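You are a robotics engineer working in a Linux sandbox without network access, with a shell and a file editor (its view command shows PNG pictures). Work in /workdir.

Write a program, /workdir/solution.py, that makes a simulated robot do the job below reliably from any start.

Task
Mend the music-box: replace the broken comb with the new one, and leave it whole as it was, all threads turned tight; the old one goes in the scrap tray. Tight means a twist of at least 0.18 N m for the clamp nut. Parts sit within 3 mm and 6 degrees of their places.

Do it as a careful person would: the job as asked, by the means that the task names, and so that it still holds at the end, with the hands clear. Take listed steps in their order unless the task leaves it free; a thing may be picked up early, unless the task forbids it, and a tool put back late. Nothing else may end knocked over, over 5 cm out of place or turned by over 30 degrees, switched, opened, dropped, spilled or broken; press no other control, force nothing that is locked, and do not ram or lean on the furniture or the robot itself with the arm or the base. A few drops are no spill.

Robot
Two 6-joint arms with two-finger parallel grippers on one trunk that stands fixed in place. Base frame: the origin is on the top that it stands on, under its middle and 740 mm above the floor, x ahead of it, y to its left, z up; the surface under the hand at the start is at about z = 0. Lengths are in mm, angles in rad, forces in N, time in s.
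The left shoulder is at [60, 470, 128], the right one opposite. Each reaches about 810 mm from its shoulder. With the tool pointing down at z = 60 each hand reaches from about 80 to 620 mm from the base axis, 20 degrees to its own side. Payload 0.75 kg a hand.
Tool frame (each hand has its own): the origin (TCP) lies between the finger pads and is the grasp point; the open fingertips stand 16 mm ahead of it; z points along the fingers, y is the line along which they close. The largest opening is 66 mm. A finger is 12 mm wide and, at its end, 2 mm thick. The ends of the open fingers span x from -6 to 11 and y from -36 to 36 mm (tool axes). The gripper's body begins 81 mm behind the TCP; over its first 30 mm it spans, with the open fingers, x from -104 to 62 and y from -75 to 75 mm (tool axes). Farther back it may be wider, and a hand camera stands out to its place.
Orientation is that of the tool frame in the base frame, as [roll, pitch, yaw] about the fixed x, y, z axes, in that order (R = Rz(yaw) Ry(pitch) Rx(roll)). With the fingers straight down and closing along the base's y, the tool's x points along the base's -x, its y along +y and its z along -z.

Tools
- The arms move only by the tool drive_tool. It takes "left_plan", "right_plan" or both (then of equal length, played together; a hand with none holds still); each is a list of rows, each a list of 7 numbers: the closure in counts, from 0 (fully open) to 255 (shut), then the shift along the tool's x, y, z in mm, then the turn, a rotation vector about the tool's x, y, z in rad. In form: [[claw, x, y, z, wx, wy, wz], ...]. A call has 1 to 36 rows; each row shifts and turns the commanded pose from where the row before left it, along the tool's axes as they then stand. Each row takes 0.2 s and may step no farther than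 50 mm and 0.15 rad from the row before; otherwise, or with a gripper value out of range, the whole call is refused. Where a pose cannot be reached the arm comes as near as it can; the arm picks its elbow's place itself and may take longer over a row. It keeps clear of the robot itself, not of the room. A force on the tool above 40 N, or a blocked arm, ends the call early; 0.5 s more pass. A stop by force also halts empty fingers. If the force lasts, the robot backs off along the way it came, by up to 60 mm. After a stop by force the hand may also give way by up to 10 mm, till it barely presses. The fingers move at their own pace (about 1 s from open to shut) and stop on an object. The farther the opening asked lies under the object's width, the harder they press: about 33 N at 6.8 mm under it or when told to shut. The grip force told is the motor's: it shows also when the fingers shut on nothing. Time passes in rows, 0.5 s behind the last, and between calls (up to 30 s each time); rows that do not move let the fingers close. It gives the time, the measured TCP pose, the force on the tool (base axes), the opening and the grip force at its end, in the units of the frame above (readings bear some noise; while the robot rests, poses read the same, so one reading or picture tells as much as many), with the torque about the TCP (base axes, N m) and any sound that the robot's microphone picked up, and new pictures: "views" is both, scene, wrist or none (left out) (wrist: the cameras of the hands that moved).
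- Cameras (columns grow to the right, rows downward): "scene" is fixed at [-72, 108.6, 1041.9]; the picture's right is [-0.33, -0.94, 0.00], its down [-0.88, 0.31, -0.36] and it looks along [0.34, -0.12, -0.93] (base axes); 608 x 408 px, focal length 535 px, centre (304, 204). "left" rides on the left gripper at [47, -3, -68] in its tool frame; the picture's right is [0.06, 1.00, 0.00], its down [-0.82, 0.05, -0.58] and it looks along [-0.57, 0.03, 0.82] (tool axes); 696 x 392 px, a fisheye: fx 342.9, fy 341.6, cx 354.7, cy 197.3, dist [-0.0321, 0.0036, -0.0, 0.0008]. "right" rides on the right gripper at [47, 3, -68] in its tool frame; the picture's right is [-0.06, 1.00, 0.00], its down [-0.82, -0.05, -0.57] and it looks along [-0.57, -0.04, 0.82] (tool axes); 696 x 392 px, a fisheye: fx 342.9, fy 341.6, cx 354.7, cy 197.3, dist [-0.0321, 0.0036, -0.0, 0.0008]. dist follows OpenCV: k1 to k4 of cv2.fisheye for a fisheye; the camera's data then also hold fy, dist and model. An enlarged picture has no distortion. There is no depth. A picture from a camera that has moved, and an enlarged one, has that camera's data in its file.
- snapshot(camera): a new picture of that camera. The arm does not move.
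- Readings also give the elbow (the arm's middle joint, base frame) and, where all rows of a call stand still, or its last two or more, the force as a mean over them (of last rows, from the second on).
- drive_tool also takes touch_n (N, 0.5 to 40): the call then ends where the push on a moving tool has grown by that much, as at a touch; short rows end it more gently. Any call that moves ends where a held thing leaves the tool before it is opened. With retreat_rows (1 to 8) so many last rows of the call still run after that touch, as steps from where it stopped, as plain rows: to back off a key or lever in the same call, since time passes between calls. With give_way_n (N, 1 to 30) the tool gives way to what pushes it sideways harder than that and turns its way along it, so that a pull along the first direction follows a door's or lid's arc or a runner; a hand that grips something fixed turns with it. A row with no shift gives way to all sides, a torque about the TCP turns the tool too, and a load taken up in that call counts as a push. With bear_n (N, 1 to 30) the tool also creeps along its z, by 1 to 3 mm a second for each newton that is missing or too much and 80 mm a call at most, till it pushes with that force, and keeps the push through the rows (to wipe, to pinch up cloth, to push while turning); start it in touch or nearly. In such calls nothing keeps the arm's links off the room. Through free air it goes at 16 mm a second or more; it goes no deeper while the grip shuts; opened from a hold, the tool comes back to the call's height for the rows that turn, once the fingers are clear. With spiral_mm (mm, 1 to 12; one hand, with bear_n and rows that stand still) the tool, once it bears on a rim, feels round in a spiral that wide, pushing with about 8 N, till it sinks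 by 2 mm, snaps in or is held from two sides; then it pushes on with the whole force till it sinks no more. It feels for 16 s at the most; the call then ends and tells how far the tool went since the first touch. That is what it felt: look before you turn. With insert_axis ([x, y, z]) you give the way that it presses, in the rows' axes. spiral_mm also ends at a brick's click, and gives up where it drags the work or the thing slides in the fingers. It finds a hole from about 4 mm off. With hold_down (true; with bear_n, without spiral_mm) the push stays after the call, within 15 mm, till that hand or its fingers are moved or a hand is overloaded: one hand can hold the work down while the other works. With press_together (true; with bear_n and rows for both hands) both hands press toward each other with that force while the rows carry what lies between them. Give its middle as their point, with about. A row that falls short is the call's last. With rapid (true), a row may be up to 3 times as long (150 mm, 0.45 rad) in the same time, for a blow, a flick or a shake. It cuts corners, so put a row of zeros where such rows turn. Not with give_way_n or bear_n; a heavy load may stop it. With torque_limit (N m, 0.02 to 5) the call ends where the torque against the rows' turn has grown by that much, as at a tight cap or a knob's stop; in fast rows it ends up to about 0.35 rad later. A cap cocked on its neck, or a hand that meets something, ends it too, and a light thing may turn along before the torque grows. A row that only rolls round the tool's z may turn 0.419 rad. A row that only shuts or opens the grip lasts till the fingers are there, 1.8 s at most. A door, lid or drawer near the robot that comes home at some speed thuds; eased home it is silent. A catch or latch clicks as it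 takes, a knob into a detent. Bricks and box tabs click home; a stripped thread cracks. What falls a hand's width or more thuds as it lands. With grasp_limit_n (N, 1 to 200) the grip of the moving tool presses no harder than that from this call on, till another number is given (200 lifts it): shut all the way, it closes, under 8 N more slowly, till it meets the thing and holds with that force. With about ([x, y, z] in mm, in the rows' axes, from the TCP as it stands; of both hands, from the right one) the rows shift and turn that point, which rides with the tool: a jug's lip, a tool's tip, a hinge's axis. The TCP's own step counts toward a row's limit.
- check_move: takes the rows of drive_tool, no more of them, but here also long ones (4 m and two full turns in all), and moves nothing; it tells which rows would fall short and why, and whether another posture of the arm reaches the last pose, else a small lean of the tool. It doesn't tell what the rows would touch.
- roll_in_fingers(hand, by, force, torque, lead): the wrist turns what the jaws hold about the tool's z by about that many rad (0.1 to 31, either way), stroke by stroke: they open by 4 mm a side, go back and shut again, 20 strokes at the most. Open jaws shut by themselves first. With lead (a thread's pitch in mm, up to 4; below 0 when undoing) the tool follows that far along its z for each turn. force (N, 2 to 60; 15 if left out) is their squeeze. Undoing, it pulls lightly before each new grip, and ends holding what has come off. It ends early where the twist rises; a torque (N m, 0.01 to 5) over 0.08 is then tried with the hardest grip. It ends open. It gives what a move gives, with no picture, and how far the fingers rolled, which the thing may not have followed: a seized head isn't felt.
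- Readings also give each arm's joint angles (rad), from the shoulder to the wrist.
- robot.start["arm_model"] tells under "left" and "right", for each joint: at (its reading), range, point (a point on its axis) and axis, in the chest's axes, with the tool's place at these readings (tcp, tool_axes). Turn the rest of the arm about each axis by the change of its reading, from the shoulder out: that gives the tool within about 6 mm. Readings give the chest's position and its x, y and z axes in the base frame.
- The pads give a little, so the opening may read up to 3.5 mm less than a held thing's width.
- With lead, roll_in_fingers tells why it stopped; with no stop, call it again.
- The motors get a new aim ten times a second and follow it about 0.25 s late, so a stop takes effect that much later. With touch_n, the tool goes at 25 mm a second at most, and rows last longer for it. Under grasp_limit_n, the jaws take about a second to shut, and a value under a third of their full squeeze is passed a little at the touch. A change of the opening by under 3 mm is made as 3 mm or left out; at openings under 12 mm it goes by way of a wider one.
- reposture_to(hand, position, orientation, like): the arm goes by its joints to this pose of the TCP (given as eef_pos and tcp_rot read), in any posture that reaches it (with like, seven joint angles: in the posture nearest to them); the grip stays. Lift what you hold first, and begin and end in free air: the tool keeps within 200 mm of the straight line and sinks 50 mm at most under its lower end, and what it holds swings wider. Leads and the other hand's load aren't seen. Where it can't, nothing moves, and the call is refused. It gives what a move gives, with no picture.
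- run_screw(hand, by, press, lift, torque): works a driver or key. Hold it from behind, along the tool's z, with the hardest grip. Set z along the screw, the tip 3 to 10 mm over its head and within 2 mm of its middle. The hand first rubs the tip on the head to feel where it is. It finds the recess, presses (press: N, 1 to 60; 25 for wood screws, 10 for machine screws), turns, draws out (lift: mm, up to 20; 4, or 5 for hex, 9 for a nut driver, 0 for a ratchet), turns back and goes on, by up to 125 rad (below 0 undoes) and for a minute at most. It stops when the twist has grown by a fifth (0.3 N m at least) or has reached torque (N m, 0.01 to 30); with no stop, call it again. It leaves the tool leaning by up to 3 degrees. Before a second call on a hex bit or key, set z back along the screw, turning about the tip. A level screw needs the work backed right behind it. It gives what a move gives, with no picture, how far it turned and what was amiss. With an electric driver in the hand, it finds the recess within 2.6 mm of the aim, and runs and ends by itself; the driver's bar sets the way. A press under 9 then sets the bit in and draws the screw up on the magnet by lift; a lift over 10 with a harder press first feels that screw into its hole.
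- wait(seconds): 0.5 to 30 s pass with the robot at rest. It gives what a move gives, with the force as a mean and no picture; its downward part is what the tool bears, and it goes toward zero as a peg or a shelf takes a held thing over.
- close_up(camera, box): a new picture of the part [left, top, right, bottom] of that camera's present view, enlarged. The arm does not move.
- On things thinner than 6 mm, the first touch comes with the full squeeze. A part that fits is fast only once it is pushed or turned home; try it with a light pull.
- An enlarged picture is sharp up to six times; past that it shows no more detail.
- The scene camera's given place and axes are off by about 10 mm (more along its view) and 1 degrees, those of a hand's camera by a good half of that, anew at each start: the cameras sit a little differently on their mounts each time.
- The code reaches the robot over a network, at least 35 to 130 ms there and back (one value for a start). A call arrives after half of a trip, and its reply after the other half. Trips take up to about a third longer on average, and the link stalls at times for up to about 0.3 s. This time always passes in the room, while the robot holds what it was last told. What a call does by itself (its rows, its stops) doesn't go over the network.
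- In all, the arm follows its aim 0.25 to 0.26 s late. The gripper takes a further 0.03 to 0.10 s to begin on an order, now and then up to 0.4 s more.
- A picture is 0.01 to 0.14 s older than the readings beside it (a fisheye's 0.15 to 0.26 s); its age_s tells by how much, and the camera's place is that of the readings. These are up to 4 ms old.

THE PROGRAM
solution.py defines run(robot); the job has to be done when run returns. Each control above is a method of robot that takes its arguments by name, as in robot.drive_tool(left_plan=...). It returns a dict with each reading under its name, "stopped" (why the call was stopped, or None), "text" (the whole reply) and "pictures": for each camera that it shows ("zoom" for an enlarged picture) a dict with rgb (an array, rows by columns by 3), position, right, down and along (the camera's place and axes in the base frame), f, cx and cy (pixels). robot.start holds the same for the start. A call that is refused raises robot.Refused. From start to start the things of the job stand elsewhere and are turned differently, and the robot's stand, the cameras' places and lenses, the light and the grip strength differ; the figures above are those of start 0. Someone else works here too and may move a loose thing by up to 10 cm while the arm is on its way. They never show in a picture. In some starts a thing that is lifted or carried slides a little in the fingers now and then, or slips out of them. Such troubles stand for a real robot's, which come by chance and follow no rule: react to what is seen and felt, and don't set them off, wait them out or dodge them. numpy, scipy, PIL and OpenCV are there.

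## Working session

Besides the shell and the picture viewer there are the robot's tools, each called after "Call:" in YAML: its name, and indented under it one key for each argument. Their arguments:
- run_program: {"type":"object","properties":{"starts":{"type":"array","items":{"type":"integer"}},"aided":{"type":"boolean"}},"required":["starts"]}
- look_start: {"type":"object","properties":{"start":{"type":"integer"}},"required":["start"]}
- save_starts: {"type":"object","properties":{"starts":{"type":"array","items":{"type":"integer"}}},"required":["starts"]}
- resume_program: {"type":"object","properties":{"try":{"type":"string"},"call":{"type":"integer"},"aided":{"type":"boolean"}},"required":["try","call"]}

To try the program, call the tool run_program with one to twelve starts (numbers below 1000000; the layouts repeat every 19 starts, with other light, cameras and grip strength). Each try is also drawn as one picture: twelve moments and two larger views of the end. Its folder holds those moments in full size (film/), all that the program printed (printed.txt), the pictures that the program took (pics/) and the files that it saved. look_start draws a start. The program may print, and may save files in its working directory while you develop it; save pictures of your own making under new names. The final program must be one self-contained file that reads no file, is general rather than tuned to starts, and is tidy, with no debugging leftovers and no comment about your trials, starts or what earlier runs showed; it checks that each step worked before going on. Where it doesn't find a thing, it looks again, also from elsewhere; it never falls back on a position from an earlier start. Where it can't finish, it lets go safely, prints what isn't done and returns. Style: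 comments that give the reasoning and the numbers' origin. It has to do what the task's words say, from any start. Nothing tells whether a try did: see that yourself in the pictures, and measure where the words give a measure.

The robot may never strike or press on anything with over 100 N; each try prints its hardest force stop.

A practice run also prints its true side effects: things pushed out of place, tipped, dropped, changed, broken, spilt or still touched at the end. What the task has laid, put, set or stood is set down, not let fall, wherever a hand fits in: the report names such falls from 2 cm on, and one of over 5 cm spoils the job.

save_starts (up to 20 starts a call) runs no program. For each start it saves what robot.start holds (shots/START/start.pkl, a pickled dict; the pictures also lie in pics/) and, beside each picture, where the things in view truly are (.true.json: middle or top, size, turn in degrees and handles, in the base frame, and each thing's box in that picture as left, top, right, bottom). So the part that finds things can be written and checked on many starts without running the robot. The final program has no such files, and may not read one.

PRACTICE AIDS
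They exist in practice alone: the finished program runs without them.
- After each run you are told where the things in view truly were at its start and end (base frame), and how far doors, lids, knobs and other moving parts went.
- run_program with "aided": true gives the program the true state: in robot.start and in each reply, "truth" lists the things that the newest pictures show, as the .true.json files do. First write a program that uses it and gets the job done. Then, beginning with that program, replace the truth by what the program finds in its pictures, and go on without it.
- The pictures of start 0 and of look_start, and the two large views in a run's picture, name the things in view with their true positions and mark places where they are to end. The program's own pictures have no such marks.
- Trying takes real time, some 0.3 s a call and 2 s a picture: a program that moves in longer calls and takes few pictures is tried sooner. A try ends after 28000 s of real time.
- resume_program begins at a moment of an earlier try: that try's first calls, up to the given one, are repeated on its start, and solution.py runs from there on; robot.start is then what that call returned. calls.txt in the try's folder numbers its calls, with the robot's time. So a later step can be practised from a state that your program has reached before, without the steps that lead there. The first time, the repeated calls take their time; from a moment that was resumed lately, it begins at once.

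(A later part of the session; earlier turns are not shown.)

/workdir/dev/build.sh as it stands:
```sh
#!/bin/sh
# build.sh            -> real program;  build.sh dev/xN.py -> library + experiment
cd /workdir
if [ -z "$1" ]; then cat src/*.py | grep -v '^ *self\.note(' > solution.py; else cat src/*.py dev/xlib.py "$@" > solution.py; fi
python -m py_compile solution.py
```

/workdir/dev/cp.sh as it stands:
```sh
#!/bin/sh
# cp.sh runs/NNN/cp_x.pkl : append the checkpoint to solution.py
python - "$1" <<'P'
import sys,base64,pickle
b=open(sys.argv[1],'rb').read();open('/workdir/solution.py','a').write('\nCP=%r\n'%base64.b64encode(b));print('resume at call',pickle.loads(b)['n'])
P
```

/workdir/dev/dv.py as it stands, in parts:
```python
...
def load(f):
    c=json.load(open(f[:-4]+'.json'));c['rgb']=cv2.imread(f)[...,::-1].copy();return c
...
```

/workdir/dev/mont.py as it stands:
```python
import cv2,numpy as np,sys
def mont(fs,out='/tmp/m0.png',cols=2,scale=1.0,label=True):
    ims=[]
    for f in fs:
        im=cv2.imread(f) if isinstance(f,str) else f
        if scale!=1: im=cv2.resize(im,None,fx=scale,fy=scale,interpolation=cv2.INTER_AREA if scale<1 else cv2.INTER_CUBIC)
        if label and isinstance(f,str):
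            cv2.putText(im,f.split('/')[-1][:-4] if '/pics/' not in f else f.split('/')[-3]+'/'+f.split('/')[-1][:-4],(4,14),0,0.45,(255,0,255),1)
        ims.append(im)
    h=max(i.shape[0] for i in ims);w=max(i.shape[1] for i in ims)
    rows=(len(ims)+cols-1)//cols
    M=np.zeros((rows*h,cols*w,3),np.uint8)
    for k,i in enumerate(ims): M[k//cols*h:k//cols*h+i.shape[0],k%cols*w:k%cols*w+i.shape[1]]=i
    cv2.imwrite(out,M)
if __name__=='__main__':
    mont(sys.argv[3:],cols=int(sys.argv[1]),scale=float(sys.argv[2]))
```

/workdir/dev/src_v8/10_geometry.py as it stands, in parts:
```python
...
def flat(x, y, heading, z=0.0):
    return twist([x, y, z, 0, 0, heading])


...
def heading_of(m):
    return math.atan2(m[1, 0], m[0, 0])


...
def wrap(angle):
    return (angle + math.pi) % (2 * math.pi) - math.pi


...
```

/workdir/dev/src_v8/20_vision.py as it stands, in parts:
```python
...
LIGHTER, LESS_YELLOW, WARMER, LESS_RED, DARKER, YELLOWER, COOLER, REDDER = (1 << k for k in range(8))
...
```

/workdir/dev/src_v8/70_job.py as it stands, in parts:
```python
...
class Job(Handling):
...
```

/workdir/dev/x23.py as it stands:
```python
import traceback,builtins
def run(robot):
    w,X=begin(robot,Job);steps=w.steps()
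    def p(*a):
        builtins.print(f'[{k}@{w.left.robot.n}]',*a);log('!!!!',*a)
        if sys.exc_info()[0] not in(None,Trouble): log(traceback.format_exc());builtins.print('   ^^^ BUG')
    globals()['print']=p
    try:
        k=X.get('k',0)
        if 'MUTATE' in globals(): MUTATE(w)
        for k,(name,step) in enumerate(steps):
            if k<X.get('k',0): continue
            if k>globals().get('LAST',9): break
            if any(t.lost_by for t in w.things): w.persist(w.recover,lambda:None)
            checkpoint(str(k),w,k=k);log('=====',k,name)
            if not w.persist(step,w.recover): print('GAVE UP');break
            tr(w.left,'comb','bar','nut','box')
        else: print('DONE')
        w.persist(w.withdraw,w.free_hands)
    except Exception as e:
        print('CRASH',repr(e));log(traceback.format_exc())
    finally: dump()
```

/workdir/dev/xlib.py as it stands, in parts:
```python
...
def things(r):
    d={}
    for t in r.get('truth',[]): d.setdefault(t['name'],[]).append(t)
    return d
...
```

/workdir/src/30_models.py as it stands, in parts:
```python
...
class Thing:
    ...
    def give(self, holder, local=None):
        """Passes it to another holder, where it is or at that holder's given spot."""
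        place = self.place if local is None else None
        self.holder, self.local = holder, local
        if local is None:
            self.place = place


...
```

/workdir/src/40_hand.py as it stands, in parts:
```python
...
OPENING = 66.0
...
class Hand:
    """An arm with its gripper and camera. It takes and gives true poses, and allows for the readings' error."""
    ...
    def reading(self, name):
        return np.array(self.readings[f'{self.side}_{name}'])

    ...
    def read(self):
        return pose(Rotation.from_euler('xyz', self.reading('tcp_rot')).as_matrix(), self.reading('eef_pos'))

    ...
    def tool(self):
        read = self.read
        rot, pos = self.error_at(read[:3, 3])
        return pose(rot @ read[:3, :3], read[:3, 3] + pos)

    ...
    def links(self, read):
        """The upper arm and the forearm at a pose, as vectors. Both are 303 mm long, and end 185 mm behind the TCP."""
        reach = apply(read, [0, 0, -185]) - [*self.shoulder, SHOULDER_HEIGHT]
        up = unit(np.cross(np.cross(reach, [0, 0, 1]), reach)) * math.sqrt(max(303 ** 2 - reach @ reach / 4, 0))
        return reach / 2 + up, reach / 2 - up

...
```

```bash
cd /workdir && cat > /tmp/t.py <<'E'
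exec(open('dev/dv.py').read())
for f in sorted(glob.glob('runs/0[56]*/cp_*.pkl')):
    st=pickle.load(open(f,'rb'))['st']
    try: ww=Job(type('R',(),dict(start=st)))
    except Exception as e: continue
    for h in ww.hands:
        x,y,_=h.links(h.read)[1]@h.read[:3,:3]
        if abs(wrap(h.reading('joint angles')[6]-math.atan2(-y,-x)))>.05: print(f,h.side,h.reading('joint angles'),round(math.atan2(-y,-x),3),h.read[:3,3])
print([ (j['range']) if isinstance(j,dict) else j for j in [st['arm_model']['left']]])
E
python /tmp/t.py
```

```text
runs/050_start11/cp_6.pkl right [ 1.12  0.19  0.    1.67 -0.09  1.23  0.33] -0.33 [ 255.3 -104.2  126.6]
runs/051_start2/cp_6.pkl right [-0.03 -0.21  0.    1.75  0.03  1.58 -0.04] 0.037 [ 360.5 -472.7  243.4]
runs/052_start11/cp_6.pkl right [ 1.11  0.28  0.    1.56 -0.08  1.26 -1.26] 1.269 [269.3 -87.4 119. ]
runs/053_start11/cp_6.pkl right [ 1.24  0.29  0.    1.58 -0.11  1.19 -1.03] 1.038 [222.  -55.8 110.4]
runs/054_start11/cp_6.pkl right [ 1.43  0.55  0.    1.15 -0.09  1.38 -0.91] 0.912 [149.4  39.4 118.4]
runs/055_start39/cp_0.pkl right [0.97 0.64 0.   0.63 0.   1.89 0.96] -0.961 [349.1 -51.1 224.1]
runs/055_start39/cp_1.pkl right [ 1.09 -0.3   0.    1.97 -0.02  1.47  1.27] -1.271 [ 185.8 -235.4  202.8]
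runs/055_start39/cp_2.pkl right [ 0.01 -0.24  0.    1.77 -0.01  1.55  0.11] -0.108 [ 358.2 -468.8  244.4]
runs/055_start39/cp_3.pkl right [ 0.01 -0.23  0.    1.77 -0.01  1.55  0.11] -0.108 [ 358.2 -468.8  244.4]
runs/055_start39/cp_4.pkl right [ 0.01 -0.23  0.    1.77 -0.01  1.55  0.1 ] -0.108 [ 358.2 -468.8  244.4]
runs/055_start39/cp_5.pkl right [ 0.01 -0.23  0.    1.77 -0.01  1.55  0.1 ] -0.108 [ 358.2 -468.8  244.4]
runs/055_start39/cp_6.pkl right [1.22 0.7  0.   0.72 0.   1.65 0.25] -0.25 [250.1  44.9 163.6]
runs/055_start39/cp_7.pkl right [-0.01 -0.23  0.    1.75  0.02  1.57  0.08] -0.081 [ 358.2 -470.1  250.3]
runs/055_start39/cp_8.pkl right [-0.01 -0.23  0.    1.75  0.02  1.57  0.08] -0.08 [ 358.2 -470.1  249.9]
runs/055_start42/cp_0.pkl right [ 0.68 -0.01  0.    1.59  0.    1.57  0.67] -0.674 [ 334.8 -248.1  226. ]
runs/055_start42/cp_1.pkl right [ 0.5  -0.38  0.    2.06  0.05  1.46  1.27] -1.274 [ 269.6 -344.3  199.2]
runs/055_start42/cp_2.pkl right [1.13 0.61 0.   1.17 0.06 1.37 1.34] -1.343 [265.2   0.   79.9]
runs/055_start42/cp_3.pkl right [0.99 0.02 0.   2.05 0.06 1.07 1.21] -1.21 [ 230.8 -187.8   83.1]
runs/055_start42/cp_6.pkl right [ 1.03  0.09  0.    1.94  0.05  1.12 -0.3 ] 0.299 [ 235.2 -162.8   89.2]
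runs/055_start42/cp_7.pkl right [ 1.06  0.21  0.    1.74  0.05  1.21 -0.3 ] 0.3 [ 244.7 -117.7  100.8]
runs/055_start42/cp_8.pkl right [1.05 0.13 0.   1.81 0.05 1.2  1.51] -1.516 [ 241.2 -136.4  112.2]
runs/055_start44/cp_0.pkl right [ 0.35 -0.01  0.    1.59  0.    1.58  0.34] -0.345 [ 392.5 -348.4  226.1]
runs/055_start44/cp_1.pkl right [ 0.27 -0.1   0.    1.77  0.04  1.45 -1.4 ] 1.394 [ 377.  -374.5  203.4]
runs/055_start44/cp_2.pkl right [1.22 0.49 0.   1.37 0.05 1.28 0.83] -0.833 [216.  -14.   80.2]
runs/055_start44/cp_3.pkl right [0.87 0.1  0.   1.96 0.04 1.06 0.49] -0.492 [ 286.1 -193.1   80.4]
runs/055_start44/cp_4.pkl right [ 1.23  0.04  0.    2.14  0.03  0.92 -0.72] 0.714 [ 163.1 -161.8   52.6]
runs/055_start44/cp_5.pkl right [-0.05 -0.21  0.    1.73  0.07  1.6  -0.06] 0.059 [ 360.5 -471.6  248. ]
runs/055_start45/cp_0.pkl right [0.92 0.36 0.   1.09 0.   1.71 0.92] -0.918 [ 336.3 -106.8  224.6]
runs/055_start45/cp_1.pkl right [ 0.78 -0.21  0.    1.89 -0.02  1.45  1.12] -1.124 [ 272.1 -263.6  200.8]
runs/055_start45/cp_2.pkl right [ 0.02 -0.21  0.    1.74 -0.02  1.6   0.03] -0.035 [ 358.4 -469.8  245.6]
runs/055_start45/cp_3.pkl right [ 1.33  0.34  0.    1.63 -0.03  1.19  1.79] -1.793 [166.8 -54.2  75.3]
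runs/055_start45/cp_4.pkl right [ 0.   -0.2   0.    1.73 -0.01  1.62  0.03] -0.029 [ 357.1 -470.7  246.2]
runs/055_start45/cp_5.pkl right [ 0.   -0.2   0.    1.73 -0.01  1.62  0.03] -0.028 [ 357.3 -470.9  245.8]
runs/055_start45/cp_6.pkl right [ 1.32  0.39  0.    1.52 -0.05  1.22  0.24] -0.237 [180.8 -32.5  80.9]
runs/055_start45/cp_8.pkl right [ 1.31  0.47  0.    1.31 -0.04  1.36  2.09] -2.091 [190.4  -5.7 104.1]
runs/055_start47/cp_0.pkl right [ 0.69  0.04  0.    1.42 -0.    1.69  0.68] -0.685 [ 344.6 -235.5  257.3]
runs/055_start47/cp_1.pkl right [ 0.92 -0.35  0.    2.03 -0.07  1.45  1.15] -1.142 [ 224.6 -276.6  197.1]
runs/055_start47/cp_2.pkl right [ 1.32  0.55  0.    1.29 -0.05  1.32  0.65] -0.65 [189.2   3.9  73.6]
runs/055_start47/cp_3.pkl right [ 0.93  0.28  0.    1.71 -0.06  1.16  0.27] -0.267 [ 313.6 -146.3   77.9]
runs/055_start47/cp_4.pkl right [ 1.28  0.07  0.    2.13 -0.09  0.91 -0.92] 0.926 [ 169.1 -157.1   47.4]
runs/055_start47/cp_5.pkl right [ 0.02 -0.2   0.    1.74 -0.02  1.6   0.04] -0.042 [ 361.1 -468.6  244.2]
runs/055_start47/cp_6.pkl right [ 1.28  0.48  0.    1.35 -0.07  1.33  2.18] -2.174 [209.2 -16.7  90.2]
runs/055_start47/cp_7.pkl right [ 1.1   0.31  0.    1.59 -0.09  1.24 -1.12] 1.124 [269.5 -91.2  97.7]
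runs/055_start47/cp_8.pkl right [ 1.06  0.28  0.    1.6  -0.06  1.25  0.67] -0.668 [ 280.4 -102.   107.4]
runs/055_start48/cp_0.pkl right [0.88 0.14 0.   1.41 0.   1.61 0.87] -0.876 [ 312.3 -164.2  225.6]
runs/055_start48/cp_1.pkl right [ 0.87 -0.36  0.    2.02 -0.01  1.48  0.6 ] -0.6 [ 222.9 -279.6  202.6]
runs/055_start48/cp_3.pkl right [ 1.19  0.24  0.    1.76 -0.02  1.13  1.58] -1.587 [213.1 -93.5  80.8]
runs/055_start48/cp_8.pkl right [ 1.19  0.37  0.    1.46 -0.    1.28  1.81] -1.811 [232.  -41.6 110.5]
runs/055_start50/cp_0.pkl right [0.88 0.15 0.   1.39 0.   1.62 0.88] -0.877 [ 313.7 -161.2  225.8]
runs/055_start50/cp_1.pkl right [ 0.54 -0.27  0.    1.96 -0.05  1.47 -0.24] 0.244 [ 299.4 -338.2  199.1]
runs/055_start50/cp_3.pkl right [ 1.38  0.14  0.    1.9  -0.04  1.12  1.93] -1.93 [ 133.5 -114.3   79.5]
runs/055_start50/cp_4.pkl right [ 0.   -0.18  0.    1.71 -0.    1.64 -0.05] 0.048 [ 359.7 -470.6  245.2]
runs/055_start50/cp_5.pkl right [ 0.   -0.17  0.    1.71 -0.    1.64 -0.05] 0.051 [ 359.9 -470.8  244.6]
runs/055_start50/cp_6.pkl right [ 1.38  0.22  0.    1.78 -0.07  1.19  0.39] -0.39 [147.8 -93.   85.1]
runs/055_start50/cp_7.pkl right [-0.   -0.18  0.    1.72 -0.01  1.63 -0.06] 0.056 [ 359.3 -472.5  244.6]
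runs/055_start50/cp_8.pkl right [ 1.34  0.26  0.    1.64 -0.05  1.26  2.08] -2.081 [163.5 -68.6 108.7]
runs/055_start52/cp_0.pkl right [ 0.07 -0.34  0.    1.8  -0.    1.7   0.07] -0.074 [ 311.6 -451.8  264.9]
runs/055_start52/cp_1.pkl right [ 0.3  -0.35  0.    2.04 -0.07  1.43  1.7 ] -1.695 [ 307.6 -409.   194.8]
runs/055_start52/cp_2.pkl right [ 1.42  0.39  0.    1.55 -0.07  1.19  1.01] -1.011 [140.5 -26.   73.7]
runs/055_start52/cp_3.pkl right [ 1.07 -0.06  0.    2.16 -0.08  1.01  0.68] -0.676 [ 219.4 -207.7   78.8]
runs/055_start52/cp_4.pkl right [ 1.47 -0.1   0.    2.34 -0.1   0.87 -0.48] 0.487 [ 102.3 -201.3   48.1]
runs/055_start52/cp_6.pkl right [ 1.36  0.31  0.    1.64 -0.03  1.2   2.51] -2.511 [156.4 -55.8  84.7]
runs/055_start52/cp_7.pkl right [ 1.22  0.06  0.    1.95 -0.06  1.1  -0.74] 0.747 [ 190.7 -140.7   95.8]
runs/055_start52/cp_8.pkl right [ 1.2   0.    0.    1.98 -0.08  1.13  0.83] -0.822 [ 197.5 -157.4  108.1]
runs/055_start60/cp_0.pkl right [ 0.4  -0.21  0.    1.67 -0.    1.7   0.39] -0.393 [ 328.1 -358.4  268.5]
runs/055_start60/cp_1.pkl right [ 0.29 -0.47  0.    2.13 -0.06  1.57 -0.7 ] 0.7 [ 252.9 -424.1  196.2]
runs/055_start60/cp_2.pkl right [ 1.27  0.29  0.    1.71 -0.03  1.25  0.97] -0.968 [184.6 -93.3  76.7]
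runs/055_start60/cp_3.pkl right [ 0.88 -0.15  0.    2.26 -0.07  1.11  0.59] -0.589 [ 232.  -280.    80.3]
runs/055_start60/cp_4.pkl right [ 1.49 -0.05  0.    2.28 -0.1   0.96 -0.34] 0.339 [  97.8 -200.4   48.6]
runs/055_start60/cp_5.pkl right [ 0.01 -0.14  0.    1.68 -0.03  1.69 -0.05] 0.052 [ 360.3 -473.6  245.7]
runs/055_start60/cp_6.pkl right [ 0.97 -0.09  0.    2.16 -0.08  1.18 -0.89] 0.893 [ 225.6 -251.2   90.9]
runs/055_start60/cp_7.pkl right [ 1.06 -0.04  0.    2.08 -0.07  1.18 -0.8 ] 0.804 [ 218.  -216.9   94.9]
runs/055_start60/cp_8.pkl right [ 1.03 -0.09  0.    2.09 -0.07  1.22  0.77] -0.765 [ 221.8 -227.   109.9]
runs/055_start72/cp_0.pkl right [ 0.66 -0.09  0.    1.51  0.    1.73  0.65] -0.656 [ 318.6 -269.6  276.6]
runs/055_start72/cp_1.pkl right [ 0.45 -0.43  0.    2.08  0.04  1.49 -1.37] 1.362 [ 262.  -363.1  201.6]
runs/055_start72/cp_2.pkl right [1.16 0.66 0.   1.07 0.06 1.41 1.89] -1.894 [260.4  17.   79.8]
runs/055_start72/cp_3.pkl right [1.33 0.09 0.   1.97 0.06 1.09 2.07] -2.073 [ 132.  -127.3   80.9]
runs/055_start72/cp_4.pkl right [1.32 0.55 0.   1.13 0.04 1.45 0.61] -0.608 [180.9  25.9 123. ]
runs/055_start72/cp_6.pkl right [ 1.17  0.55  0.    1.26  0.07  1.34 -2.81] 2.811 [241.2  -6.9  82.2]
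runs/055_start72/cp_7.pkl right [1.28 0.22 0.   1.71 0.01 1.17 0.45] -0.456 [177.2 -74.7 101. ]
runs/055_start72/cp_8.pkl right [1.28 0.2  0.   1.71 0.04 1.23 2.04] -2.042 [168.6 -85.6 110.8]
runs/056_start11/cp_6.pkl right [ 1.11  0.22  0.    1.64 -0.08  1.23  0.31] -0.304 [260.5 -99.8 123.5]
runs/057_start11/cp_6.pkl right [ 1.12  0.2   0.    1.66 -0.08  1.23  0.31] -0.309 [ 255.6 -102.4  125.5]
runs/058_start100/cp_0.pkl right [0.73 0.2  0.   1.33 0.   1.63 0.72] -0.721 [ 368.3 -195.7  225. ]
runs/058_start100/cp_1.pkl right [0.46 0.02 0.   1.62 0.05 1.47 1.04] -1.046 [ 387.8 -296.4  204. ]
runs/058_start100/cp_2.pkl right [-0.04 -0.21  0.    1.74  0.07  1.59 -0.06] 0.058 [ 360.1 -468.8  246.5]
runs/058_start100/cp_3.pkl right [1.05 0.23 0.   1.78 0.04 1.12 0.78] -0.779 [ 253.7 -118.1   80.7]
runs/058_start100/cp_4.pkl right [ 1.2  -0.03  0.    2.24  0.06  0.85 -0.67] 0.662 [ 162.1 -179.9   52.7]
runs/058_start100/cp_5.pkl right [-0.04 -0.22  0.    1.74  0.06  1.6  -0.06] 0.058 [ 358.4 -471.1  250.7]
runs/058_start100/cp_6.pkl right [ 1.09  0.25  0.    1.69  0.07  1.14 -0.73] 0.723 [245.1 -87.3  97.9]
runs/058_start100/cp_7.pkl right [ 1.16  0.35  0.    1.51  0.04  1.25 -0.69] 0.686 [232.8 -52.4 102.7]
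runs/058_start100/cp_8.pkl right [1.14 0.31 0.   1.56 0.04 1.25 1.13] -1.129 [237.4 -67.  109.4]
runs/058_start101/cp_0.pkl right [0.86 0.01 0.   1.29 0.   1.85 0.85] -0.855 [ 288.2 -204.9  308. ]
runs/058_start101/cp_1.pkl right [ 0.25 -0.02  0.    1.68  0.04  1.47 -1.41] 1.408 [ 401.9 -374.7  205.7]
runs/058_start101/cp_2.pkl right [1.23 0.48 0.   1.37 0.05 1.28 0.84] -0.841 [213.4 -13.3  82.8]
runs/058_start101/cp_3.pkl right [0.86 0.1  0.   1.94 0.04 1.07 0.48] -0.483 [ 289.5 -190.4   82.8]
runs/058_start101/cp_4.pkl right [ 1.24  0.04  0.    2.15  0.02  0.91 -0.7 ] 0.697 [ 162.9 -161.    52.6]
runs/058_start101/cp_5.pkl right [-0.05 -0.2   0.    1.72  0.07  1.62 -0.05] 0.046 [ 359.  -471.7  250.5]
runs/058_start101/cp_6.pkl right [1.16 0.39 0.   1.51 0.1  1.23 2.33] -2.34 [226.  -45.4  86.7]
runs/058_start101/cp_7.pkl right [ 1.04  0.21  0.    1.74  0.    1.21 -0.89] 0.895 [ 261.3 -127.3  101.7]
runs/058_start101/cp_8.pkl right [0.99 0.14 0.   1.78 0.04 1.19 0.66] -0.663 [ 266.8 -142.7  114.1]
runs/058_start102/cp_0.pkl right [0.94 0.46 0.   0.93 0.   1.77 0.93] -0.933 [343.2 -83.7 224.6]
runs/058_start102/cp_1.pkl right [ 0.75 -0.32  0.    2.   -0.04  1.46  1.13] -1.126 [ 258.9 -298.1  199.2]
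runs/058_start102/cp_2.pkl right [ 0.02 -0.19  0.    1.73 -0.02  1.61  0.03] -0.032 [ 360.8 -467.9  243.9]
runs/058_start102/cp_3.pkl right [ 1.32  0.33  0.    1.64 -0.02  1.17  1.79] -1.787 [168.1 -55.1  76. ]
runs/058_start102/cp_8.pkl right [ 1.31  0.47  0.    1.3  -0.03  1.38  2.02] -2.023 [189.9  -7.  108.8]
runs/058_start103/cp_0.pkl right [1.06 0.33 0.   0.94 0.   1.89 1.05] -1.053 [274.9 -88.1 281.3]
runs/058_start103/cp_1.pkl right [ 0.87 -0.33  0.    2.01  0.05  1.48  0.09] -0.094 [ 214.9 -268.2  200.8]
runs/058_start103/cp_2.pkl right [-0.08 -0.18  0.    1.72  0.1   1.63 -0.08] 0.071 [ 359.4 -472.3  246.4]
runs/058_start103/cp_3.pkl right [1.14 0.22 0.   1.78 0.06 1.12 1.23] -1.234 [ 216.8 -101.8   82.9]
runs/058_start103/cp_4.pkl right [-0.05 -0.2   0.    1.71  0.07  1.62 -0.05] 0.044 [ 360.4 -470.4  249.7]
runs/058_start103/cp_5.pkl right [-0.05 -0.19  0.    1.71  0.07  1.62 -0.05] 0.044 [ 360.6 -470.4  249.5]
runs/058_start103/cp_6.pkl right [ 1.15  0.35  0.    1.55  0.08  1.31 -0.33] 0.325 [220.5 -71.7  94.4]
runs/058_start103/cp_7.pkl right [-0.07 -0.21  0.    1.72  0.1   1.64 -0.07] 0.065 [ 355.  -473.1  253.6]
runs/058_start103/cp_8.pkl right [1.18 0.36 0.   1.46 0.05 1.32 1.33] -1.329 [222.6 -49.7 112.7]
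runs/058_start104/cp_0.pkl right [ 0.86 -0.01  0.    1.44  0.    1.72  0.86] -0.857 [ 290.  -202.5  269.8]
runs/058_start104/cp_1.pkl right [ 0.92 -0.33  0.    2.02 -0.08  1.45  1.15] -1.142 [ 230.1 -275.1  198.3]
runs/058_start104/cp_2.pkl right [ 1.36  0.36  0.    1.19 -0.07  1.53  0.67] -0.672 [172.3 -11.3 196.4]
runs/058_start104/cp_3.pkl right [ 0.94  0.27  0.    1.72 -0.05  1.13  0.25] -0.251 [ 312.9 -142.3   80. ]
runs/058_start104/cp_4.pkl right [ 1.27  0.07  0.    2.12 -0.08  0.91 -0.94] 0.942 [ 172.1 -157.1   49.1]
runs/058_start104/cp_5.pkl right [ 0.01 -0.21  0.    1.75 -0.02  1.59  0.05] -0.047 [ 357.5 -472.5  244.9]
runs/058_start104/cp_6.pkl right [ 1.29  0.45  0.    1.41 -0.09  1.27  2.19] -2.193 [208.  -19.1  85.8]
runs/058_start104/cp_7.pkl right [ 1.1   0.31  0.    1.59 -0.08  1.24 -1.13] 1.13 [269.2 -90.1 100.3]
runs/058_start104/cp_8.pkl right [ 1.06  0.27  0.    1.62 -0.07  1.23  0.45] -0.447 [ 278.4 -103.3  108.9]
runs/058_start105/cp_0.pkl right [0.89 0.17 0.   1.36 0.   1.63 0.88] -0.882 [ 316.7 -154.7  224.8]
runs/058_start105/cp_1.pkl right [ 1.   -0.31  0.    2.   -0.    1.42  0.76] -0.756 [ 205.9 -243.1  197.1]
runs/058_start105/cp_2.pkl right [ 0.   -0.18  0.    1.72  0.    1.61  0.05] -0.056 [ 362.5 -468.6  244.5]
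runs/058_start105/cp_3.pkl right [1.17 0.24 0.   1.76 0.02 1.11 1.53] -1.537 [216.7 -91.3  83.9]
runs/058_start105/cp_4.pkl right [-0.03 -0.23  0.    1.74  0.04  1.59  0.03] -0.033 [ 357.4 -469.8  253. ]
runs/058_start105/cp_5.pkl right [-0.03 -0.23  0.    1.74  0.04  1.59  0.03] -0.033 [ 357.6 -469.9  252.7]
runs/058_start105/cp_8.pkl right [1.18 0.37 0.   1.45 0.01 1.28 1.78] -1.785 [234.5 -41.3 111.9]
runs/058_start106/cp_0.pkl right [0.93 0.41 0.   0.95 0.   1.81 0.92] -0.923 [ 338.3 -100.7  245.9]
runs/058_start106/cp_3.pkl right [ 1.    0.49  0.    1.37 -0.09  1.28  0.21] -0.206 [335.7 -74.6  80.9]
runs/058_start106/cp_4.pkl right [ 1.24  0.26  0.    1.85 -0.1   0.97 -1.09] 1.099 [207.9 -91.2  52.8]
runs/058_start106/cp_6.pkl right [ 1.07  0.54  0.    1.25 -0.08  1.38 -1.25] 1.256 [310.8 -45.9  90.8]
runs/058_start106/cp_7.pkl right [ 1.15  0.57  0.    1.18 -0.09  1.38 -1.18] 1.181 [284.  -11.3  97.3]
runs/058_start106/cp_8.pkl right [ 1.12  0.51  0.    1.22 -0.09  1.37  0.64] -0.637 [295.1 -26.7 112.8]
runs/058_start107/cp_0.pkl right [0.88 0.14 0.   1.4  0.   1.62 0.88] -0.876 [ 313.5 -162.   225.5]
runs/058_start107/cp_1.pkl right [ 0.45 -0.28  0.    1.97 -0.05  1.47 -0.33] 0.331 [ 306.7 -360.7  198.9]
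runs/058_start107/cp_2.pkl right [ 0.03 -0.21  0.    1.74 -0.05  1.59 -0.03] 0.03 [ 360.  -471.4  247.4]
runs/058_start107/cp_3.pkl right [ 1.38  0.15  0.    1.9  -0.03  1.12  1.92] -1.921 [ 135.1 -113.    80.1]
runs/058_start107/cp_4.pkl right [ 0.01 -0.18  0.    1.71  0.    1.64 -0.04] 0.043 [ 360.7 -467.6  247. ]
runs/058_start107/cp_5.pkl right [ 0.01 -0.18  0.    1.71  0.    1.64 -0.04] 0.046 [ 361.  -467.6  246.9]
runs/058_start107/cp_6.pkl right [ 1.35  0.2   0.    1.78 -0.02  1.16  0.33] -0.325 [150.2 -88.1  89.7]
runs/058_start107/cp_7.pkl right [-0.01 -0.2   0.    1.73 -0.01  1.62 -0.05] 0.053 [ 356.9 -472.7  245.1]
runs/058_start107/cp_8.pkl right [ 1.34  0.25  0.    1.64 -0.04  1.26  1.95] -1.95 [162.4 -69.5 109.8]
runs/058_start108/cp_0.pkl right [0.89 0.21 0.   1.16 0.   1.78 0.88] -0.885 [ 320.2 -148.   266.7]
runs/058_start108/cp_1.pkl right [ 0.37  0.02  0.    1.64  0.02  1.45 -1.29] 1.284 [ 406.2 -333.7  200. ]
runs/058_start108/cp_2.pkl right [-0.   -0.2   0.    1.72  0.01  1.62  0.02] -0.027 [ 358.3 -468.9  249.3]
runs/058_start108/cp_3.pkl right [1.36 0.21 0.   1.8  0.04 1.11 2.08] -2.083 [135.7 -79.3  81. ]
runs/058_start108/cp_6.pkl right [1.33 0.31 0.   1.61 0.02 1.24 0.48] -0.481 [157.4 -54.3  92.4]
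runs/058_start108/cp_8.pkl right [1.31 0.33 0.   1.52 0.02 1.27 2.21] -2.21 [169.8 -37.8 112.1]
runs/058_start109/cp_0.pkl right [ 0.09 -0.16  0.    1.54 -0.    1.77  0.09] -0.089 [ 361.7 -443.6  289.9]
runs/058_start109/cp_1.pkl right [ 0.21 -0.43  0.    2.1  -0.07  1.46 -1.53] 1.538 [ 287.7 -435.5  198. ]
runs/058_start109/cp_2.pkl right [ 1.41  0.39  0.    1.55 -0.06  1.2   1.  ] -1.001 [142.  -26.6  75.1]
runs/058_start109/cp_3.pkl right [ 1.06 -0.04  0.    2.14 -0.07  1.02  0.67] -0.665 [ 222.3 -205.    79.7]
runs/058_start109/cp_4.pkl right [ 1.47 -0.1   0.    2.33 -0.09  0.86 -0.49] 0.495 [ 101.9 -196.    49.8]
runs/058_start109/cp_6.pkl right [ 1.36  0.31  0.    1.64 -0.04  1.19  2.52] -2.521 [156.2 -53.9  86.5]
runs/058_start109/cp_7.pkl right [ 1.23  0.07  0.    1.93 -0.08  1.13 -0.74] 0.75 [ 191.5 -139.3   99. ]
runs/058_start109/cp_8.pkl right [ 1.19  0.02  0.    1.97 -0.07  1.14  0.87] -0.872 [ 200.  -155.9  107.7]
runs/059_start110/cp_0.pkl right [ 0.66 -0.07  0.    1.52  0.    1.71  0.66] -0.659 [ 321.4 -265.7  267.9]
runs/059_start110/cp_1.pkl right [ 0.43 -0.36  0.    2.03  0.05  1.46 -1.39] 1.386 [ 283.  -356.7  200.8]
runs/059_start110/cp_2.pkl right [1.16 0.63 0.   1.14 0.07 1.37 1.88] -1.882 [256.7   9.8  76.9]
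runs/059_start110/cp_3.pkl right [1.33 0.07 0.   1.99 0.07 1.07 2.06] -2.067 [ 130.8 -130.3   83.6]
runs/059_start110/cp_6.pkl right [1.29 0.15 0.   1.84 0.06 1.17 0.49] -0.497 [ 152.6 -106.3   93.5]
runs/059_start110/cp_8.pkl right [1.28 0.16 0.   1.75 0.04 1.21 2.04] -2.04 [165.  -90.9 113.1]
runs/059_start111/cp_0.pkl right [1.06 0.32 0.   1.02 0.   1.82 1.05] -1.055 [275.  -86.8 264. ]
runs/059_start111/cp_1.pkl right [ 0.63 -0.17  0.    1.85 -0.    1.46 -1.32] 1.316 [ 307.5 -291.1  201.9]
runs/059_start111/cp_3.pkl right [1.13 0.25 0.   1.74 0.05 1.14 0.59] -0.589 [225.8 -96.1  81.4]
runs/059_start111/cp_4.pkl right [ 1.26 -0.02  0.    2.23  0.06  0.87 -0.89] 0.881 [ 142.8 -174.7   52.1]
runs/059_start111/cp_5.pkl right [-0.04 -0.22  0.    1.74  0.06  1.6  -0.03] 0.029 [ 357.1 -472.5  250. ]
runs/059_start111/cp_6.pkl right [1.4  0.57 0.   1.19 0.06 1.34 2.41] -2.412 [138.5  38.1  91.3]
runs/059_start111/cp_7.pkl right [ 1.27  0.38  0.    1.49  0.04  1.28 -0.85] 0.845 [187.8 -34.1  99.2]
runs/059_start111/cp_8.pkl right [1.24 0.31 0.   1.55 0.04 1.26 0.73] -0.739 [196.8 -50.4 112.6]
runs/059_start112/cp_0.pkl right [0.72 0.17 0.   1.36 0.   1.62 0.71] -0.717 [ 364.6 -202.2  225.5]
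runs/059_start112/cp_1.pkl right [ 0.75 -0.28  0.    1.96 -0.02  1.46 -1.36] 1.356 [ 261.5 -285.5  202.8]
runs/059_start112/cp_3.pkl right [ 1.19  0.22  0.    1.78 -0.04  1.14  1.11] -1.111 [ 213.1 -105.    81.2]
runs/059_start112/cp_4.pkl right [ 1.4  -0.1   0.    2.31 -0.05  0.89 -0.22] 0.218 [ 114.2 -199.2   51.7]
runs/059_start112/cp_5.pkl right [ 0.01 -0.19  0.    1.73 -0.01  1.61 -0.04] 0.043 [ 361.4 -470.6  244.9]
runs/059_start112/cp_6.pkl right [ 1.31  0.74  0.    0.94 -0.04  1.46  2.79] -2.787 [210.5  54.5  80. ]
runs/059_start112/cp_7.pkl right [ 1.25  0.41  0.    1.44 -0.04  1.3  -0.41] 0.414 [215.3 -34.3 100.1]
runs/059_start112/cp_8.pkl right [ 1.24  0.35  0.    1.49 -0.04  1.31  1.2 ] -1.203 [214.  -50.1 112. ]
runs/059_start113/cp_0.pkl right [0.86 0.03 0.   1.25 0.   1.87 0.86] -0.858 [ 290.2 -201.9  312.3]
runs/059_start113/cp_1.pkl right [ 0.25 -0.11  0.    1.76  0.02  1.46  1.52] -1.527 [ 381.4 -384.1  209.5]
runs/059_start113/cp_2.pkl right [-0.01 -0.19  0.    1.73  0.02  1.61  0.04] -0.038 [ 360.7 -468.2  245. ]
runs/059_start113/cp_3.pkl right [0.86 0.29 0.   1.68 0.01 1.13 0.6 ] -0.601 [ 337.9 -145.8   80. ]
runs/059_start113/cp_4.pkl right [ 1.15  0.25  0.    1.84  0.02  0.98 -0.68] 0.678 [221.2 -99.6  54. ]
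runs/059_start114/cp_0.pkl right [0.9  0.28 0.   1.21 0.   1.67 0.9 ] -0.9 [ 328.3 -127.7  225. ]
runs/059_start114/cp_1.pkl right [ 0.68  0.09  0.    1.54 -0.01  1.5   0.48] -0.486 [ 362.8 -228.5  203.4]
runs/059_start114/cp_3.pkl right [1.15 0.16 0.   1.87 0.05 1.1  0.73] -0.73 [ 206.7 -120.4   83.2]
runs/059_start114/cp_4.pkl right [ 1.44  0.04  0.    1.9   0.05  1.18 -0.54] 0.537 [  98.7 -115.5  118.2]
runs/059_start114/cp_6.pkl right [ 1.23  0.25  0.    1.7  -0.    1.24 -0.74] 0.736 [195.2 -94.1  93.2]
runs/059_start114/cp_7.pkl right [ 1.28  0.3   0.    1.59  0.03  1.25 -0.71] 0.712 [175.5 -57.1  99.6]
runs/059_start114/cp_8.pkl right [1.24 0.25 0.   1.66 0.04 1.25 0.99] -0.998 [183.7 -76.6 106.4]
runs/059_start115/cp_0.pkl right [1.1  0.61 0.   0.68 0.   1.87 1.1 ] -1.099 [288.3 -19.2 224.2]
runs/059_start115/cp_1.pkl right [ 1.02 -0.29  0.    1.97 -0.01  1.46  1.21] -1.211 [ 202.  -240.3  200.7]
runs/059_start115/cp_2.pkl right [ 0.01 -0.22  0.    1.74  0.    1.58  0.1 ] -0.098 [ 361.1 -468.2  248.4]
runs/059_start115/cp_3.pkl right [ 0.01 -0.22  0.    1.74  0.    1.58  0.1 ] -0.096 [ 361.1 -468.2  248.4]
runs/059_start115/cp_4.pkl right [ 0.01 -0.22  0.    1.74  0.    1.58  0.1 ] -0.096 [ 361.1 -468.2  248.4]
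runs/059_start115/cp_5.pkl right [ 0.01 -0.22  0.    1.74  0.    1.58  0.1 ] -0.096 [ 361.1 -468.2  248.4]
runs/059_start115/cp_6.pkl right [ 1.28  0.65  0.    1.04 -0.02  1.31  0.33] -0.327 [225.1  58.7  97.1]
runs/059_start115/cp_7.pkl right [-0.04 -0.25  0.    1.76  0.05  1.57  0.04] -0.05 [ 354.6 -472.7  252.1]
runs/059_start115/cp_8.pkl right [-0.04 -0.25  0.    1.76  0.05  1.57  0.04] -0.046 [ 354.6 -472.8  252.1]
runs/059_start116/cp_1.pkl right [ 0.94  0.03  0.    1.62 -0.02  1.48 -0.27] 0.273 [ 279.2 -174.3  201.6]
runs/059_start116/cp_6.pkl right [ 1.36  0.57  0.    1.21 -0.01  1.32 -0.22] 0.222 [170.   33.4  88.4]
runs/059_start116/cp_7.pkl right [-0.03 -0.21  0.    1.76  0.03  1.58 -0.04] 0.037 [ 358.9 -472.3  241.7]
runs/059_start116/cp_8.pkl right [-0.03 -0.21  0.    1.76  0.03  1.58 -0.04] 0.038 [ 359.1 -472.8  241.7]
runs/059_start117/cp_0.pkl right [ 0.51 -0.37  0.    1.69 -0.    1.83  0.51] -0.509 [ 265.4 -355.9  304. ]
runs/059_start117/cp_1.pkl right [ 0.17 -0.55  0.    2.18 -0.05  1.54 -0.83] 0.83 [ 246.3 -447.8  197.4]
runs/059_start117/cp_2.pkl right [ 1.27  0.28  0.    1.71 -0.05  1.23  0.98] -0.982 [186.5 -91.6  78.7]
runs/059_start117/cp_3.pkl right [ 0.88 -0.16  0.    2.27 -0.06  1.09  0.59] -0.588 [ 231.2 -279.2   80.1]
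runs/059_start117/cp_4.pkl right [ 1.47 -0.05  0.    2.28 -0.08  0.96 -0.38] 0.383 [ 100.1 -199.4   47.5]
runs/059_start117/cp_5.pkl right [ 0.01 -0.15  0.    1.68 -0.03  1.69 -0.06] 0.059 [ 359.8 -472.2  247.3]
runs/059_start117/cp_6.pkl right [ 1.21  0.18  0.    1.81 -0.02  1.22  2.48] -2.476 [ 194.5 -124.6   89.2]
runs/059_start117/cp_7.pkl right [ 1.06 -0.04  0.    2.07 -0.06  1.19 -0.82] 0.821 [ 216.8 -212.6   98.8]
runs/059_start117/cp_8.pkl right [ 1.02 -0.1   0.    2.08 -0.07  1.23  0.93] -0.93 [ 222.  -228.3  111.9]
runs/059_start118/cp_0.pkl right [ 0.65 -0.07  0.    1.35  0.    1.88  0.65] -0.649 [ 315.1 -274.3  318.1]
runs/059_start118/cp_1.pkl right [ 0.4  -0.39  0.    2.05  0.04  1.46  1.17] -1.171 [ 281.4 -367.   201.3]
runs/059_start118/cp_2.pkl right [1.13 0.61 0.   1.16 0.05 1.36 1.36] -1.363 [269.1   2.7  79.3]
runs/059_start118/cp_3.pkl right [0.99 0.03 0.   2.05 0.06 1.05 1.22] -1.223 [ 235.9 -185.3   82.5]
runs/059_start118/cp_6.pkl right [ 1.03  0.12  0.    1.89  0.04  1.16 -0.29] 0.286 [ 240.9 -155.6   92.9]
runs/059_start118/cp_7.pkl right [ 1.05  0.2   0.    1.74  0.06  1.19 -0.3 ] 0.294 [ 248.2 -117.6  102.7]
runs/059_start118/cp_8.pkl right [1.05 0.14 0.   1.79 0.04 1.2  1.62] -1.625 [ 245.6 -133.6  111.3]
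runs/059_start124/cp_0.pkl right [0.88 0.17 0.   1.22 0.   1.77 0.88] -0.878 [ 314.4 -160.8  268.9]
runs/059_start124/cp_1.pkl right [ 0.74 -0.39  0.    2.06 -0.01  1.44  0.51] -0.511 [ 242.1 -304.   200.8]
runs/059_start124/cp_3.pkl right [1.17 0.24 0.   1.74 0.03 1.13 1.53] -1.535 [216.2 -91.4  84. ]
runs/059_start124/cp_8.pkl right [1.18 0.35 0.   1.48 0.   1.26 1.73] -1.73 [235.2 -44.4 115.7]
runs/059_start128/cp_0.pkl right [ 0.43 -0.21  0.    1.53 -0.    1.84  0.43] -0.427 [ 317.2 -352.8  310.1]
runs/059_start128/cp_1.pkl right [ 0.16 -0.37  0.    2.05 -0.07  1.44 -1.58] 1.584 [ 309.5 -444.2  197.7]
runs/059_start128/cp_2.pkl right [ 1.42  0.39  0.    1.55 -0.07  1.18  1.01] -1.007 [142.7 -23.   76.7]
runs/059_start128/cp_3.pkl right [ 1.07 -0.06  0.    2.16 -0.07  1.    0.68] -0.681 [ 219.1 -205.6   80. ]
runs/059_start128/cp_4.pkl right [ 1.47 -0.1   0.    2.33 -0.1   0.86 -0.48] 0.487 [ 104.3 -197.4   49.7]
runs/059_start128/cp_6.pkl right [ 1.36  0.28  0.    1.69 -0.03  1.15  2.51] -2.506 [155.  -59.4  82.3]
runs/059_start128/cp_7.pkl right [ 1.23  0.06  0.    1.94 -0.08  1.1  -0.73] 0.732 [ 192.4 -138.6   98.1]
runs/059_start128/cp_8.pkl right [ 1.19  0.01  0.    1.97 -0.07  1.15  0.85] -0.842 [ 198.4 -156.   109.4]
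runs/059_start129/cp_0.pkl right [0.7  0.07 0.   1.49 0.   1.59 0.69] -0.694 [ 349.7 -226.9  226.6]
runs/059_start129/cp_1.pkl right [ 0.45 -0.39  0.    2.06  0.04  1.47 -1.37] 1.362 [ 272.9 -357.6  199.5]
runs/059_start129/cp_2.pkl right [1.22 0.62 0.   0.71 0.03 1.76 1.96] -1.961 [234.6  24.7 210.1]
runs/059_start129/cp_3.pkl right [1.33 0.07 0.   2.   0.06 1.05 2.06] -2.064 [ 133.  -131.5   80.5]
runs/059_start129/cp_4.pkl right [-0.06 -0.21  0.    1.72  0.08  1.63 -0.04] 0.034 [ 356.7 -470.9  250.9]
runs/059_start129/cp_5.pkl right [-0.06 -0.21  0.    1.72  0.08  1.63 -0.04] 0.034 [ 356.9 -471.   250.6]
runs/059_start129/cp_6.pkl right [1.29 0.13 0.   1.87 0.05 1.13 0.48] -0.485 [ 152.8 -108.7   92.6]
runs/059_start129/cp_7.pkl right [-0.05 -0.2   0.    1.73  0.08  1.61 -0.03] 0.026 [ 359.7 -468.4  246.8]
runs/059_start129/cp_8.pkl right [1.28 0.17 0.   1.76 0.04 1.21 2.31] -2.308 [163.7 -91.3 112.1]
runs/061_start1/cp_0.pkl right [1.11 0.7  0.   0.52 0.   1.94 1.11] -1.108 [288.6  -7.1 224.2]
runs/061_start1/cp_1.pkl right [ 0.98 -0.32  0.    1.98 -0.01  1.47  1.16] -1.157 [ 207.2 -253.6  204.1]
runs/061_start1/cp_2.pkl right [ 0.03 -0.23  0.    1.75 -0.03  1.59  0.13] -0.125 [ 355.  -468.5  249.3]
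runs/061_start1/cp_3.pkl right [ 0.03 -0.23  0.    1.75 -0.03  1.59  0.13] -0.125 [ 355.1 -468.5  249.3]
runs/061_start1/cp_4.pkl right [ 0.03 -0.23  0.    1.75 -0.03  1.59  0.13] -0.125 [ 355.1 -468.5  249.3]
runs/061_start1/cp_5.pkl right [ 0.03 -0.23  0.    1.75 -0.03  1.59  0.13] -0.123 [ 355.1 -468.5  249.3]
runs/061_start1/cp_6.pkl right [-0.03 -0.24  0.    1.77  0.03  1.56  0.07] -0.07 [ 356.6 -471.7  245.6]
runs/061_start10/cp_0.pkl right [0.9  0.24 0.   1.26 0.   1.66 0.9 ] -0.895 [ 324.9 -136.8  224.9]
runs/061_start10/cp_1.pkl right [ 0.8  -0.39  0.    2.05 -0.    1.45  0.56] -0.556 [ 234.  -293.   203.9]
runs/061_start10/cp_2.pkl right [-0.01 -0.2   0.    1.73  0.01  1.59  0.03] -0.029 [ 361.7 -468.9  245.2]
runs/061_start10/cp_3.pkl right [1.17 0.24 0.   1.76 0.02 1.12 1.54] -1.543 [214.7 -93.5  81.9]
runs/061_start10/cp_5.pkl right [-0.   -0.21  0.    1.73  0.    1.59  0.03] -0.031 [ 361.2 -469.8  249.1]
runs/061_start12/cp_0.pkl right [0.88 0.13 0.   1.42 0.   1.61 0.87] -0.873 [ 311.3 -165.7  225.9]
runs/061_start12/cp_1.pkl right [ 0.42 -0.18  0.    1.86 -0.05  1.47 -0.37] 0.367 [ 339.8 -355.6  202.3]
runs/061_start12/cp_3.pkl right [ 1.38  0.14  0.    1.9  -0.02  1.12  1.92] -1.924 [ 132.3 -113.    80.3]
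runs/061_start12/cp_4.pkl right [ 0.   -0.18  0.    1.72 -0.01  1.64 -0.03] 0.035 [ 358.8 -471.3  245.6]
runs/061_start12/cp_5.pkl right [ 0.   -0.18  0.    1.72 -0.01  1.64 -0.04] 0.035 [ 358.9 -471.5  245.2]
runs/061_start16/cp_0.pkl right [0.92 0.33 0.   1.13 0.   1.7  0.91] -0.91 [ 333.6 -114.2  225. ]
runs/061_start16/cp_1.pkl right [ 0.66 -0.21  0.    1.88 -0.01  1.46 -1.31] 1.31 [ 296.1 -288.8  204.1]
runs/061_start16/cp_3.pkl right [1.13 0.25 0.   1.74 0.05 1.13 0.59] -0.59 [224.3 -95.2  82.1]
runs/061_start16/cp_4.pkl right [ 1.2  -0.07  0.    2.29  0.04  0.86 -0.92] 0.922 [ 158.2 -196.5   51.4]
runs/061_start16/cp_6.pkl right [1.4  0.63 0.   1.11 0.06 1.42 2.41] -2.414 [139.3  41.   87.4]
runs/061_start18/cp_0.pkl right [0.7  0.09 0.   1.47 0.   1.6  0.7 ] -0.698 [ 352.  -223.5  225.9]
runs/061_start18/cp_1.pkl right [ 0.33 -0.16  0.    1.82  0.02  1.46  1.6 ] -1.601 [ 355.3 -364.5  207.7]
runs/061_start18/cp_3.pkl right [0.85 0.32 0.   1.66 0.02 1.18 0.6 ] -0.601 [ 333.9 -148.1   75.2]
runs/061_start18/cp_4.pkl right [1.29 0.06 0.   1.85 0.01 1.18 1.03] -1.029 [ 159.3 -112.2  124.9]
runs/061_start18/cp_5.pkl right [ 0.02 -0.21  0.    1.76 -0.01  1.56  0.05] -0.057 [ 362.6 -466.4  243.1]
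runs/061_start18/cp_6.pkl right [ 0.92  0.35  0.    1.54  0.01  1.23 -0.89] 0.885 [ 331.6 -114.4   95.1]
runs/061_start4/cp_0.pkl right [ 0.54 -0.01  0.    1.51  0.    1.65  0.54] -0.541 [ 363.1 -286.7  247.9]
runs/061_start4/cp_1.pkl right [ 0.43 -0.35  0.    2.02  0.05  1.45  1.2 ] -1.208 [ 288.5 -353.9  201.2]
runs/061_start4/cp_2.pkl right [1.13 0.61 0.   1.16 0.05 1.35 1.36] -1.364 [273.    3.1  79.4]
runs/061_start4/cp_3.pkl right [0.99 0.02 0.   2.05 0.07 1.05 1.19] -1.198 [ 233.1 -185.6   83.2]
runs/061_start4/cp_4.pkl right [ 1.28 -0.03  0.    2.    0.05  1.16 -0.04] 0.043 [ 146.3 -149.4  114.4]
runs/061_start5/cp_0.pkl right [0.9  0.23 0.   1.29 0.   1.65 0.89] -0.892 [ 323.  -140.9  224.9]
runs/061_start5/cp_1.pkl right [0.51 0.11 0.   1.52 0.04 1.49 1.09] -1.092 [ 403.  -269.7  203.9]
runs/061_start5/cp_2.pkl right [-0.04 -0.2   0.    1.73  0.06  1.6  -0.06] 0.053 [ 360.2 -469.3  247.1]
runs/061_start5/cp_3.pkl right [1.04 0.22 0.   1.79 0.05 1.11 0.76] -0.767 [ 253.2 -119.6   81.7]
runs/061_start5/cp_4.pkl right [ 1.23 -0.07  0.    2.04  0.04  1.14 -0.61] 0.612 [ 161.3 -163.2  117.7]
runs/061_start5/cp_5.pkl right [-0.04 -0.22  0.    1.76  0.06  1.58 -0.06] 0.054 [ 358.  -470.1  243.2]
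runs/061_start5/cp_6.pkl right [ 1.13  0.36  0.    1.31  0.04  1.42 -0.67] 0.661 [251.5 -40.5 156.8]
runs/061_start9/cp_0.pkl right [ 0.58  0.01  0.    1.45 -0.    1.7   0.58] -0.58 [ 360.5 -273.3  261. ]
runs/061_start9/cp_1.pkl right [ 0.89 -0.34  0.    2.02 -0.08  1.46  1.12] -1.113 [ 233.9 -283.   199.7]
[[[-3.05433, 3.05433], [-1.81514, 1.22173], [0.0, 0.0], [0.03491, 3.10669], [-3.05433, 3.05433], [-1.8326, 2.19911], [-3.05433, 3.05433]]]
```

```bash
cd /workdir
cat > dev/rs.sh <<'E'
#!/bin/sh
# rs.sh RUN STEP PARTINDEX(2 old,3 new,4 bar,5/6 nuts) HAND(0/1) LAST : build a resume with that part just lost
cd /workdir
cat > /tmp/mut.py <<P
def MUTATE(w):
    h=w.hands[$4];t=w.things[$3]
    for x in w.hands: x.aim=x.read;x.claw=255*(1-x.gap/OPENING)
    t.give(None,flat(*h.tool[:2,3],heading_of(t.place)));t.lost_by=h
    $6
LAST=$5
P
sh dev/build.sh dev/x23.py /tmp/mut.py && sh dev/cp.sh runs/$1/cp_$2.pkl
E
sh dev/rs.sh 061_start9 1 5 1 2 "t.local=flat(224,-41,0)"
```

```text
resume at call 28
```

Call:
resume_program:
  try: "061_start9"
  call: 110
  aided: true

```text
start 9: the program ran to its end; ended at 373 s after 121 calls; force stops 0; side effects: none; picture: runs/062_start9/film.png
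truly, at the start (base frame, mm): musical box middle [278.0, -50.0, 40.0], turned -50.0 degrees; new comb middle [224.0, -317.0, 5.0], turned -101.0 degrees; clamp bar middle [251.0, -73.0, 56.0], turned -50.0 degrees; clamp nut middle [224.0, -41.0, 67.0], turned -50.0 degrees; clamp nut middle [278.0, -106.0, 67.0], turned -50.0 degrees; broken comb middle [267.0, -60.0, 47.0], turned -50.0 degrees; scrap tray inside top [229.0, 266.0, 4.0], turned -80.0 degrees; leaflet middle [621.0, 65.0, 133.0], turned -89.0 degrees; scrap tray middle [229.0, 266.0, 13.0], turned -80.0 degrees
truly, at the end (base frame, mm): musical box middle [279.0, -50.0, 40.0], turned -50.0 degrees; new comb middle [170.0, -312.0, 5.0], turned -96.0 degrees; clamp bar middle [251.0, -73.0, 56.0], turned -50.0 degrees; clamp nut middle [212.0, -239.0, 12.0], turned 93.0 degrees; clamp nut middle [313.0, -148.0, 33.0], turned -22.0 degrees; broken comb middle [267.0, -60.0, 47.0], turned -50.0 degrees; scrap tray inside top [229.0, 266.0, 4.0], turned -80.0 degrees; scrap tray middle [229.0, 266.0, 13.0], turned -80.0 degrees
[1@31] Trouble: the left arm has not got to the end of its way.
```

```bash
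cd /workdir && sh dev/rs.sh 061_start4 4 2 0 4
```

```text
resume at call 219
```

Call:
resume_program:
  try: "061_start4"
  call: 273
  aided: true

```text
start 4: the program ran to its end; ended at 592 s after 154 calls; force stops 0; side effects: none; picture: runs/063_start4/film.png
truly, at the start (base frame, mm): musical box middle [291.0, -99.0, 40.0], turned -101.0 degrees; new comb middle [295.0, -357.0, 5.0], turned -132.0 degrees; clamp bar middle [256.0, -92.0, 56.0], turned -101.0 degrees; clamp nut middle [264.0, -51.0, 67.0], turned -101.0 degrees; clamp nut middle [248.0, -133.0, 67.0], turned -101.0 degrees; broken comb middle [277.0, -96.0, 47.0], turned -101.0 degrees; scrap tray inside top [253.0, 237.0, 4.0], turned -122.0 degrees; leaflet middle [547.0, -94.0, 133.0], turned -88.0 degrees; scrap tray middle [253.0, 237.0, 13.0], turned -122.0 degrees
truly, at the end (base frame, mm): musical box middle [291.0, -100.0, 40.0], turned -101.0 degrees; new comb middle [295.0, -357.0, 5.0], turned -132.0 degrees; clamp bar middle [156.0, -130.0, 4.0], turned -101.0 degrees; clamp nut middle [258.0, 19.0, 33.0], turned 175.0 degrees; clamp nut middle [237.0, -188.0, 33.0], turned -114.0 degrees; broken comb middle [259.0, 272.0, 9.0], turned 58.0 degrees; scrap tray inside top [255.0, 262.0, 4.0], turned -123.0 degrees; scrap tray middle [255.0, 262.0, 13.0], turned -123.0 degrees; leaflet middle [547.0, -94.0, 133.0], turned -88.0 degrees
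[4@244] Trouble: the broken comb does not show between the fingers.
[4@264] Trouble: the broken comb does not show between the fingers.
```

```bash
cd /workdir && sh dev/rs.sh 061_start12 5 3 1 5
```

```text
resume at call 351
```

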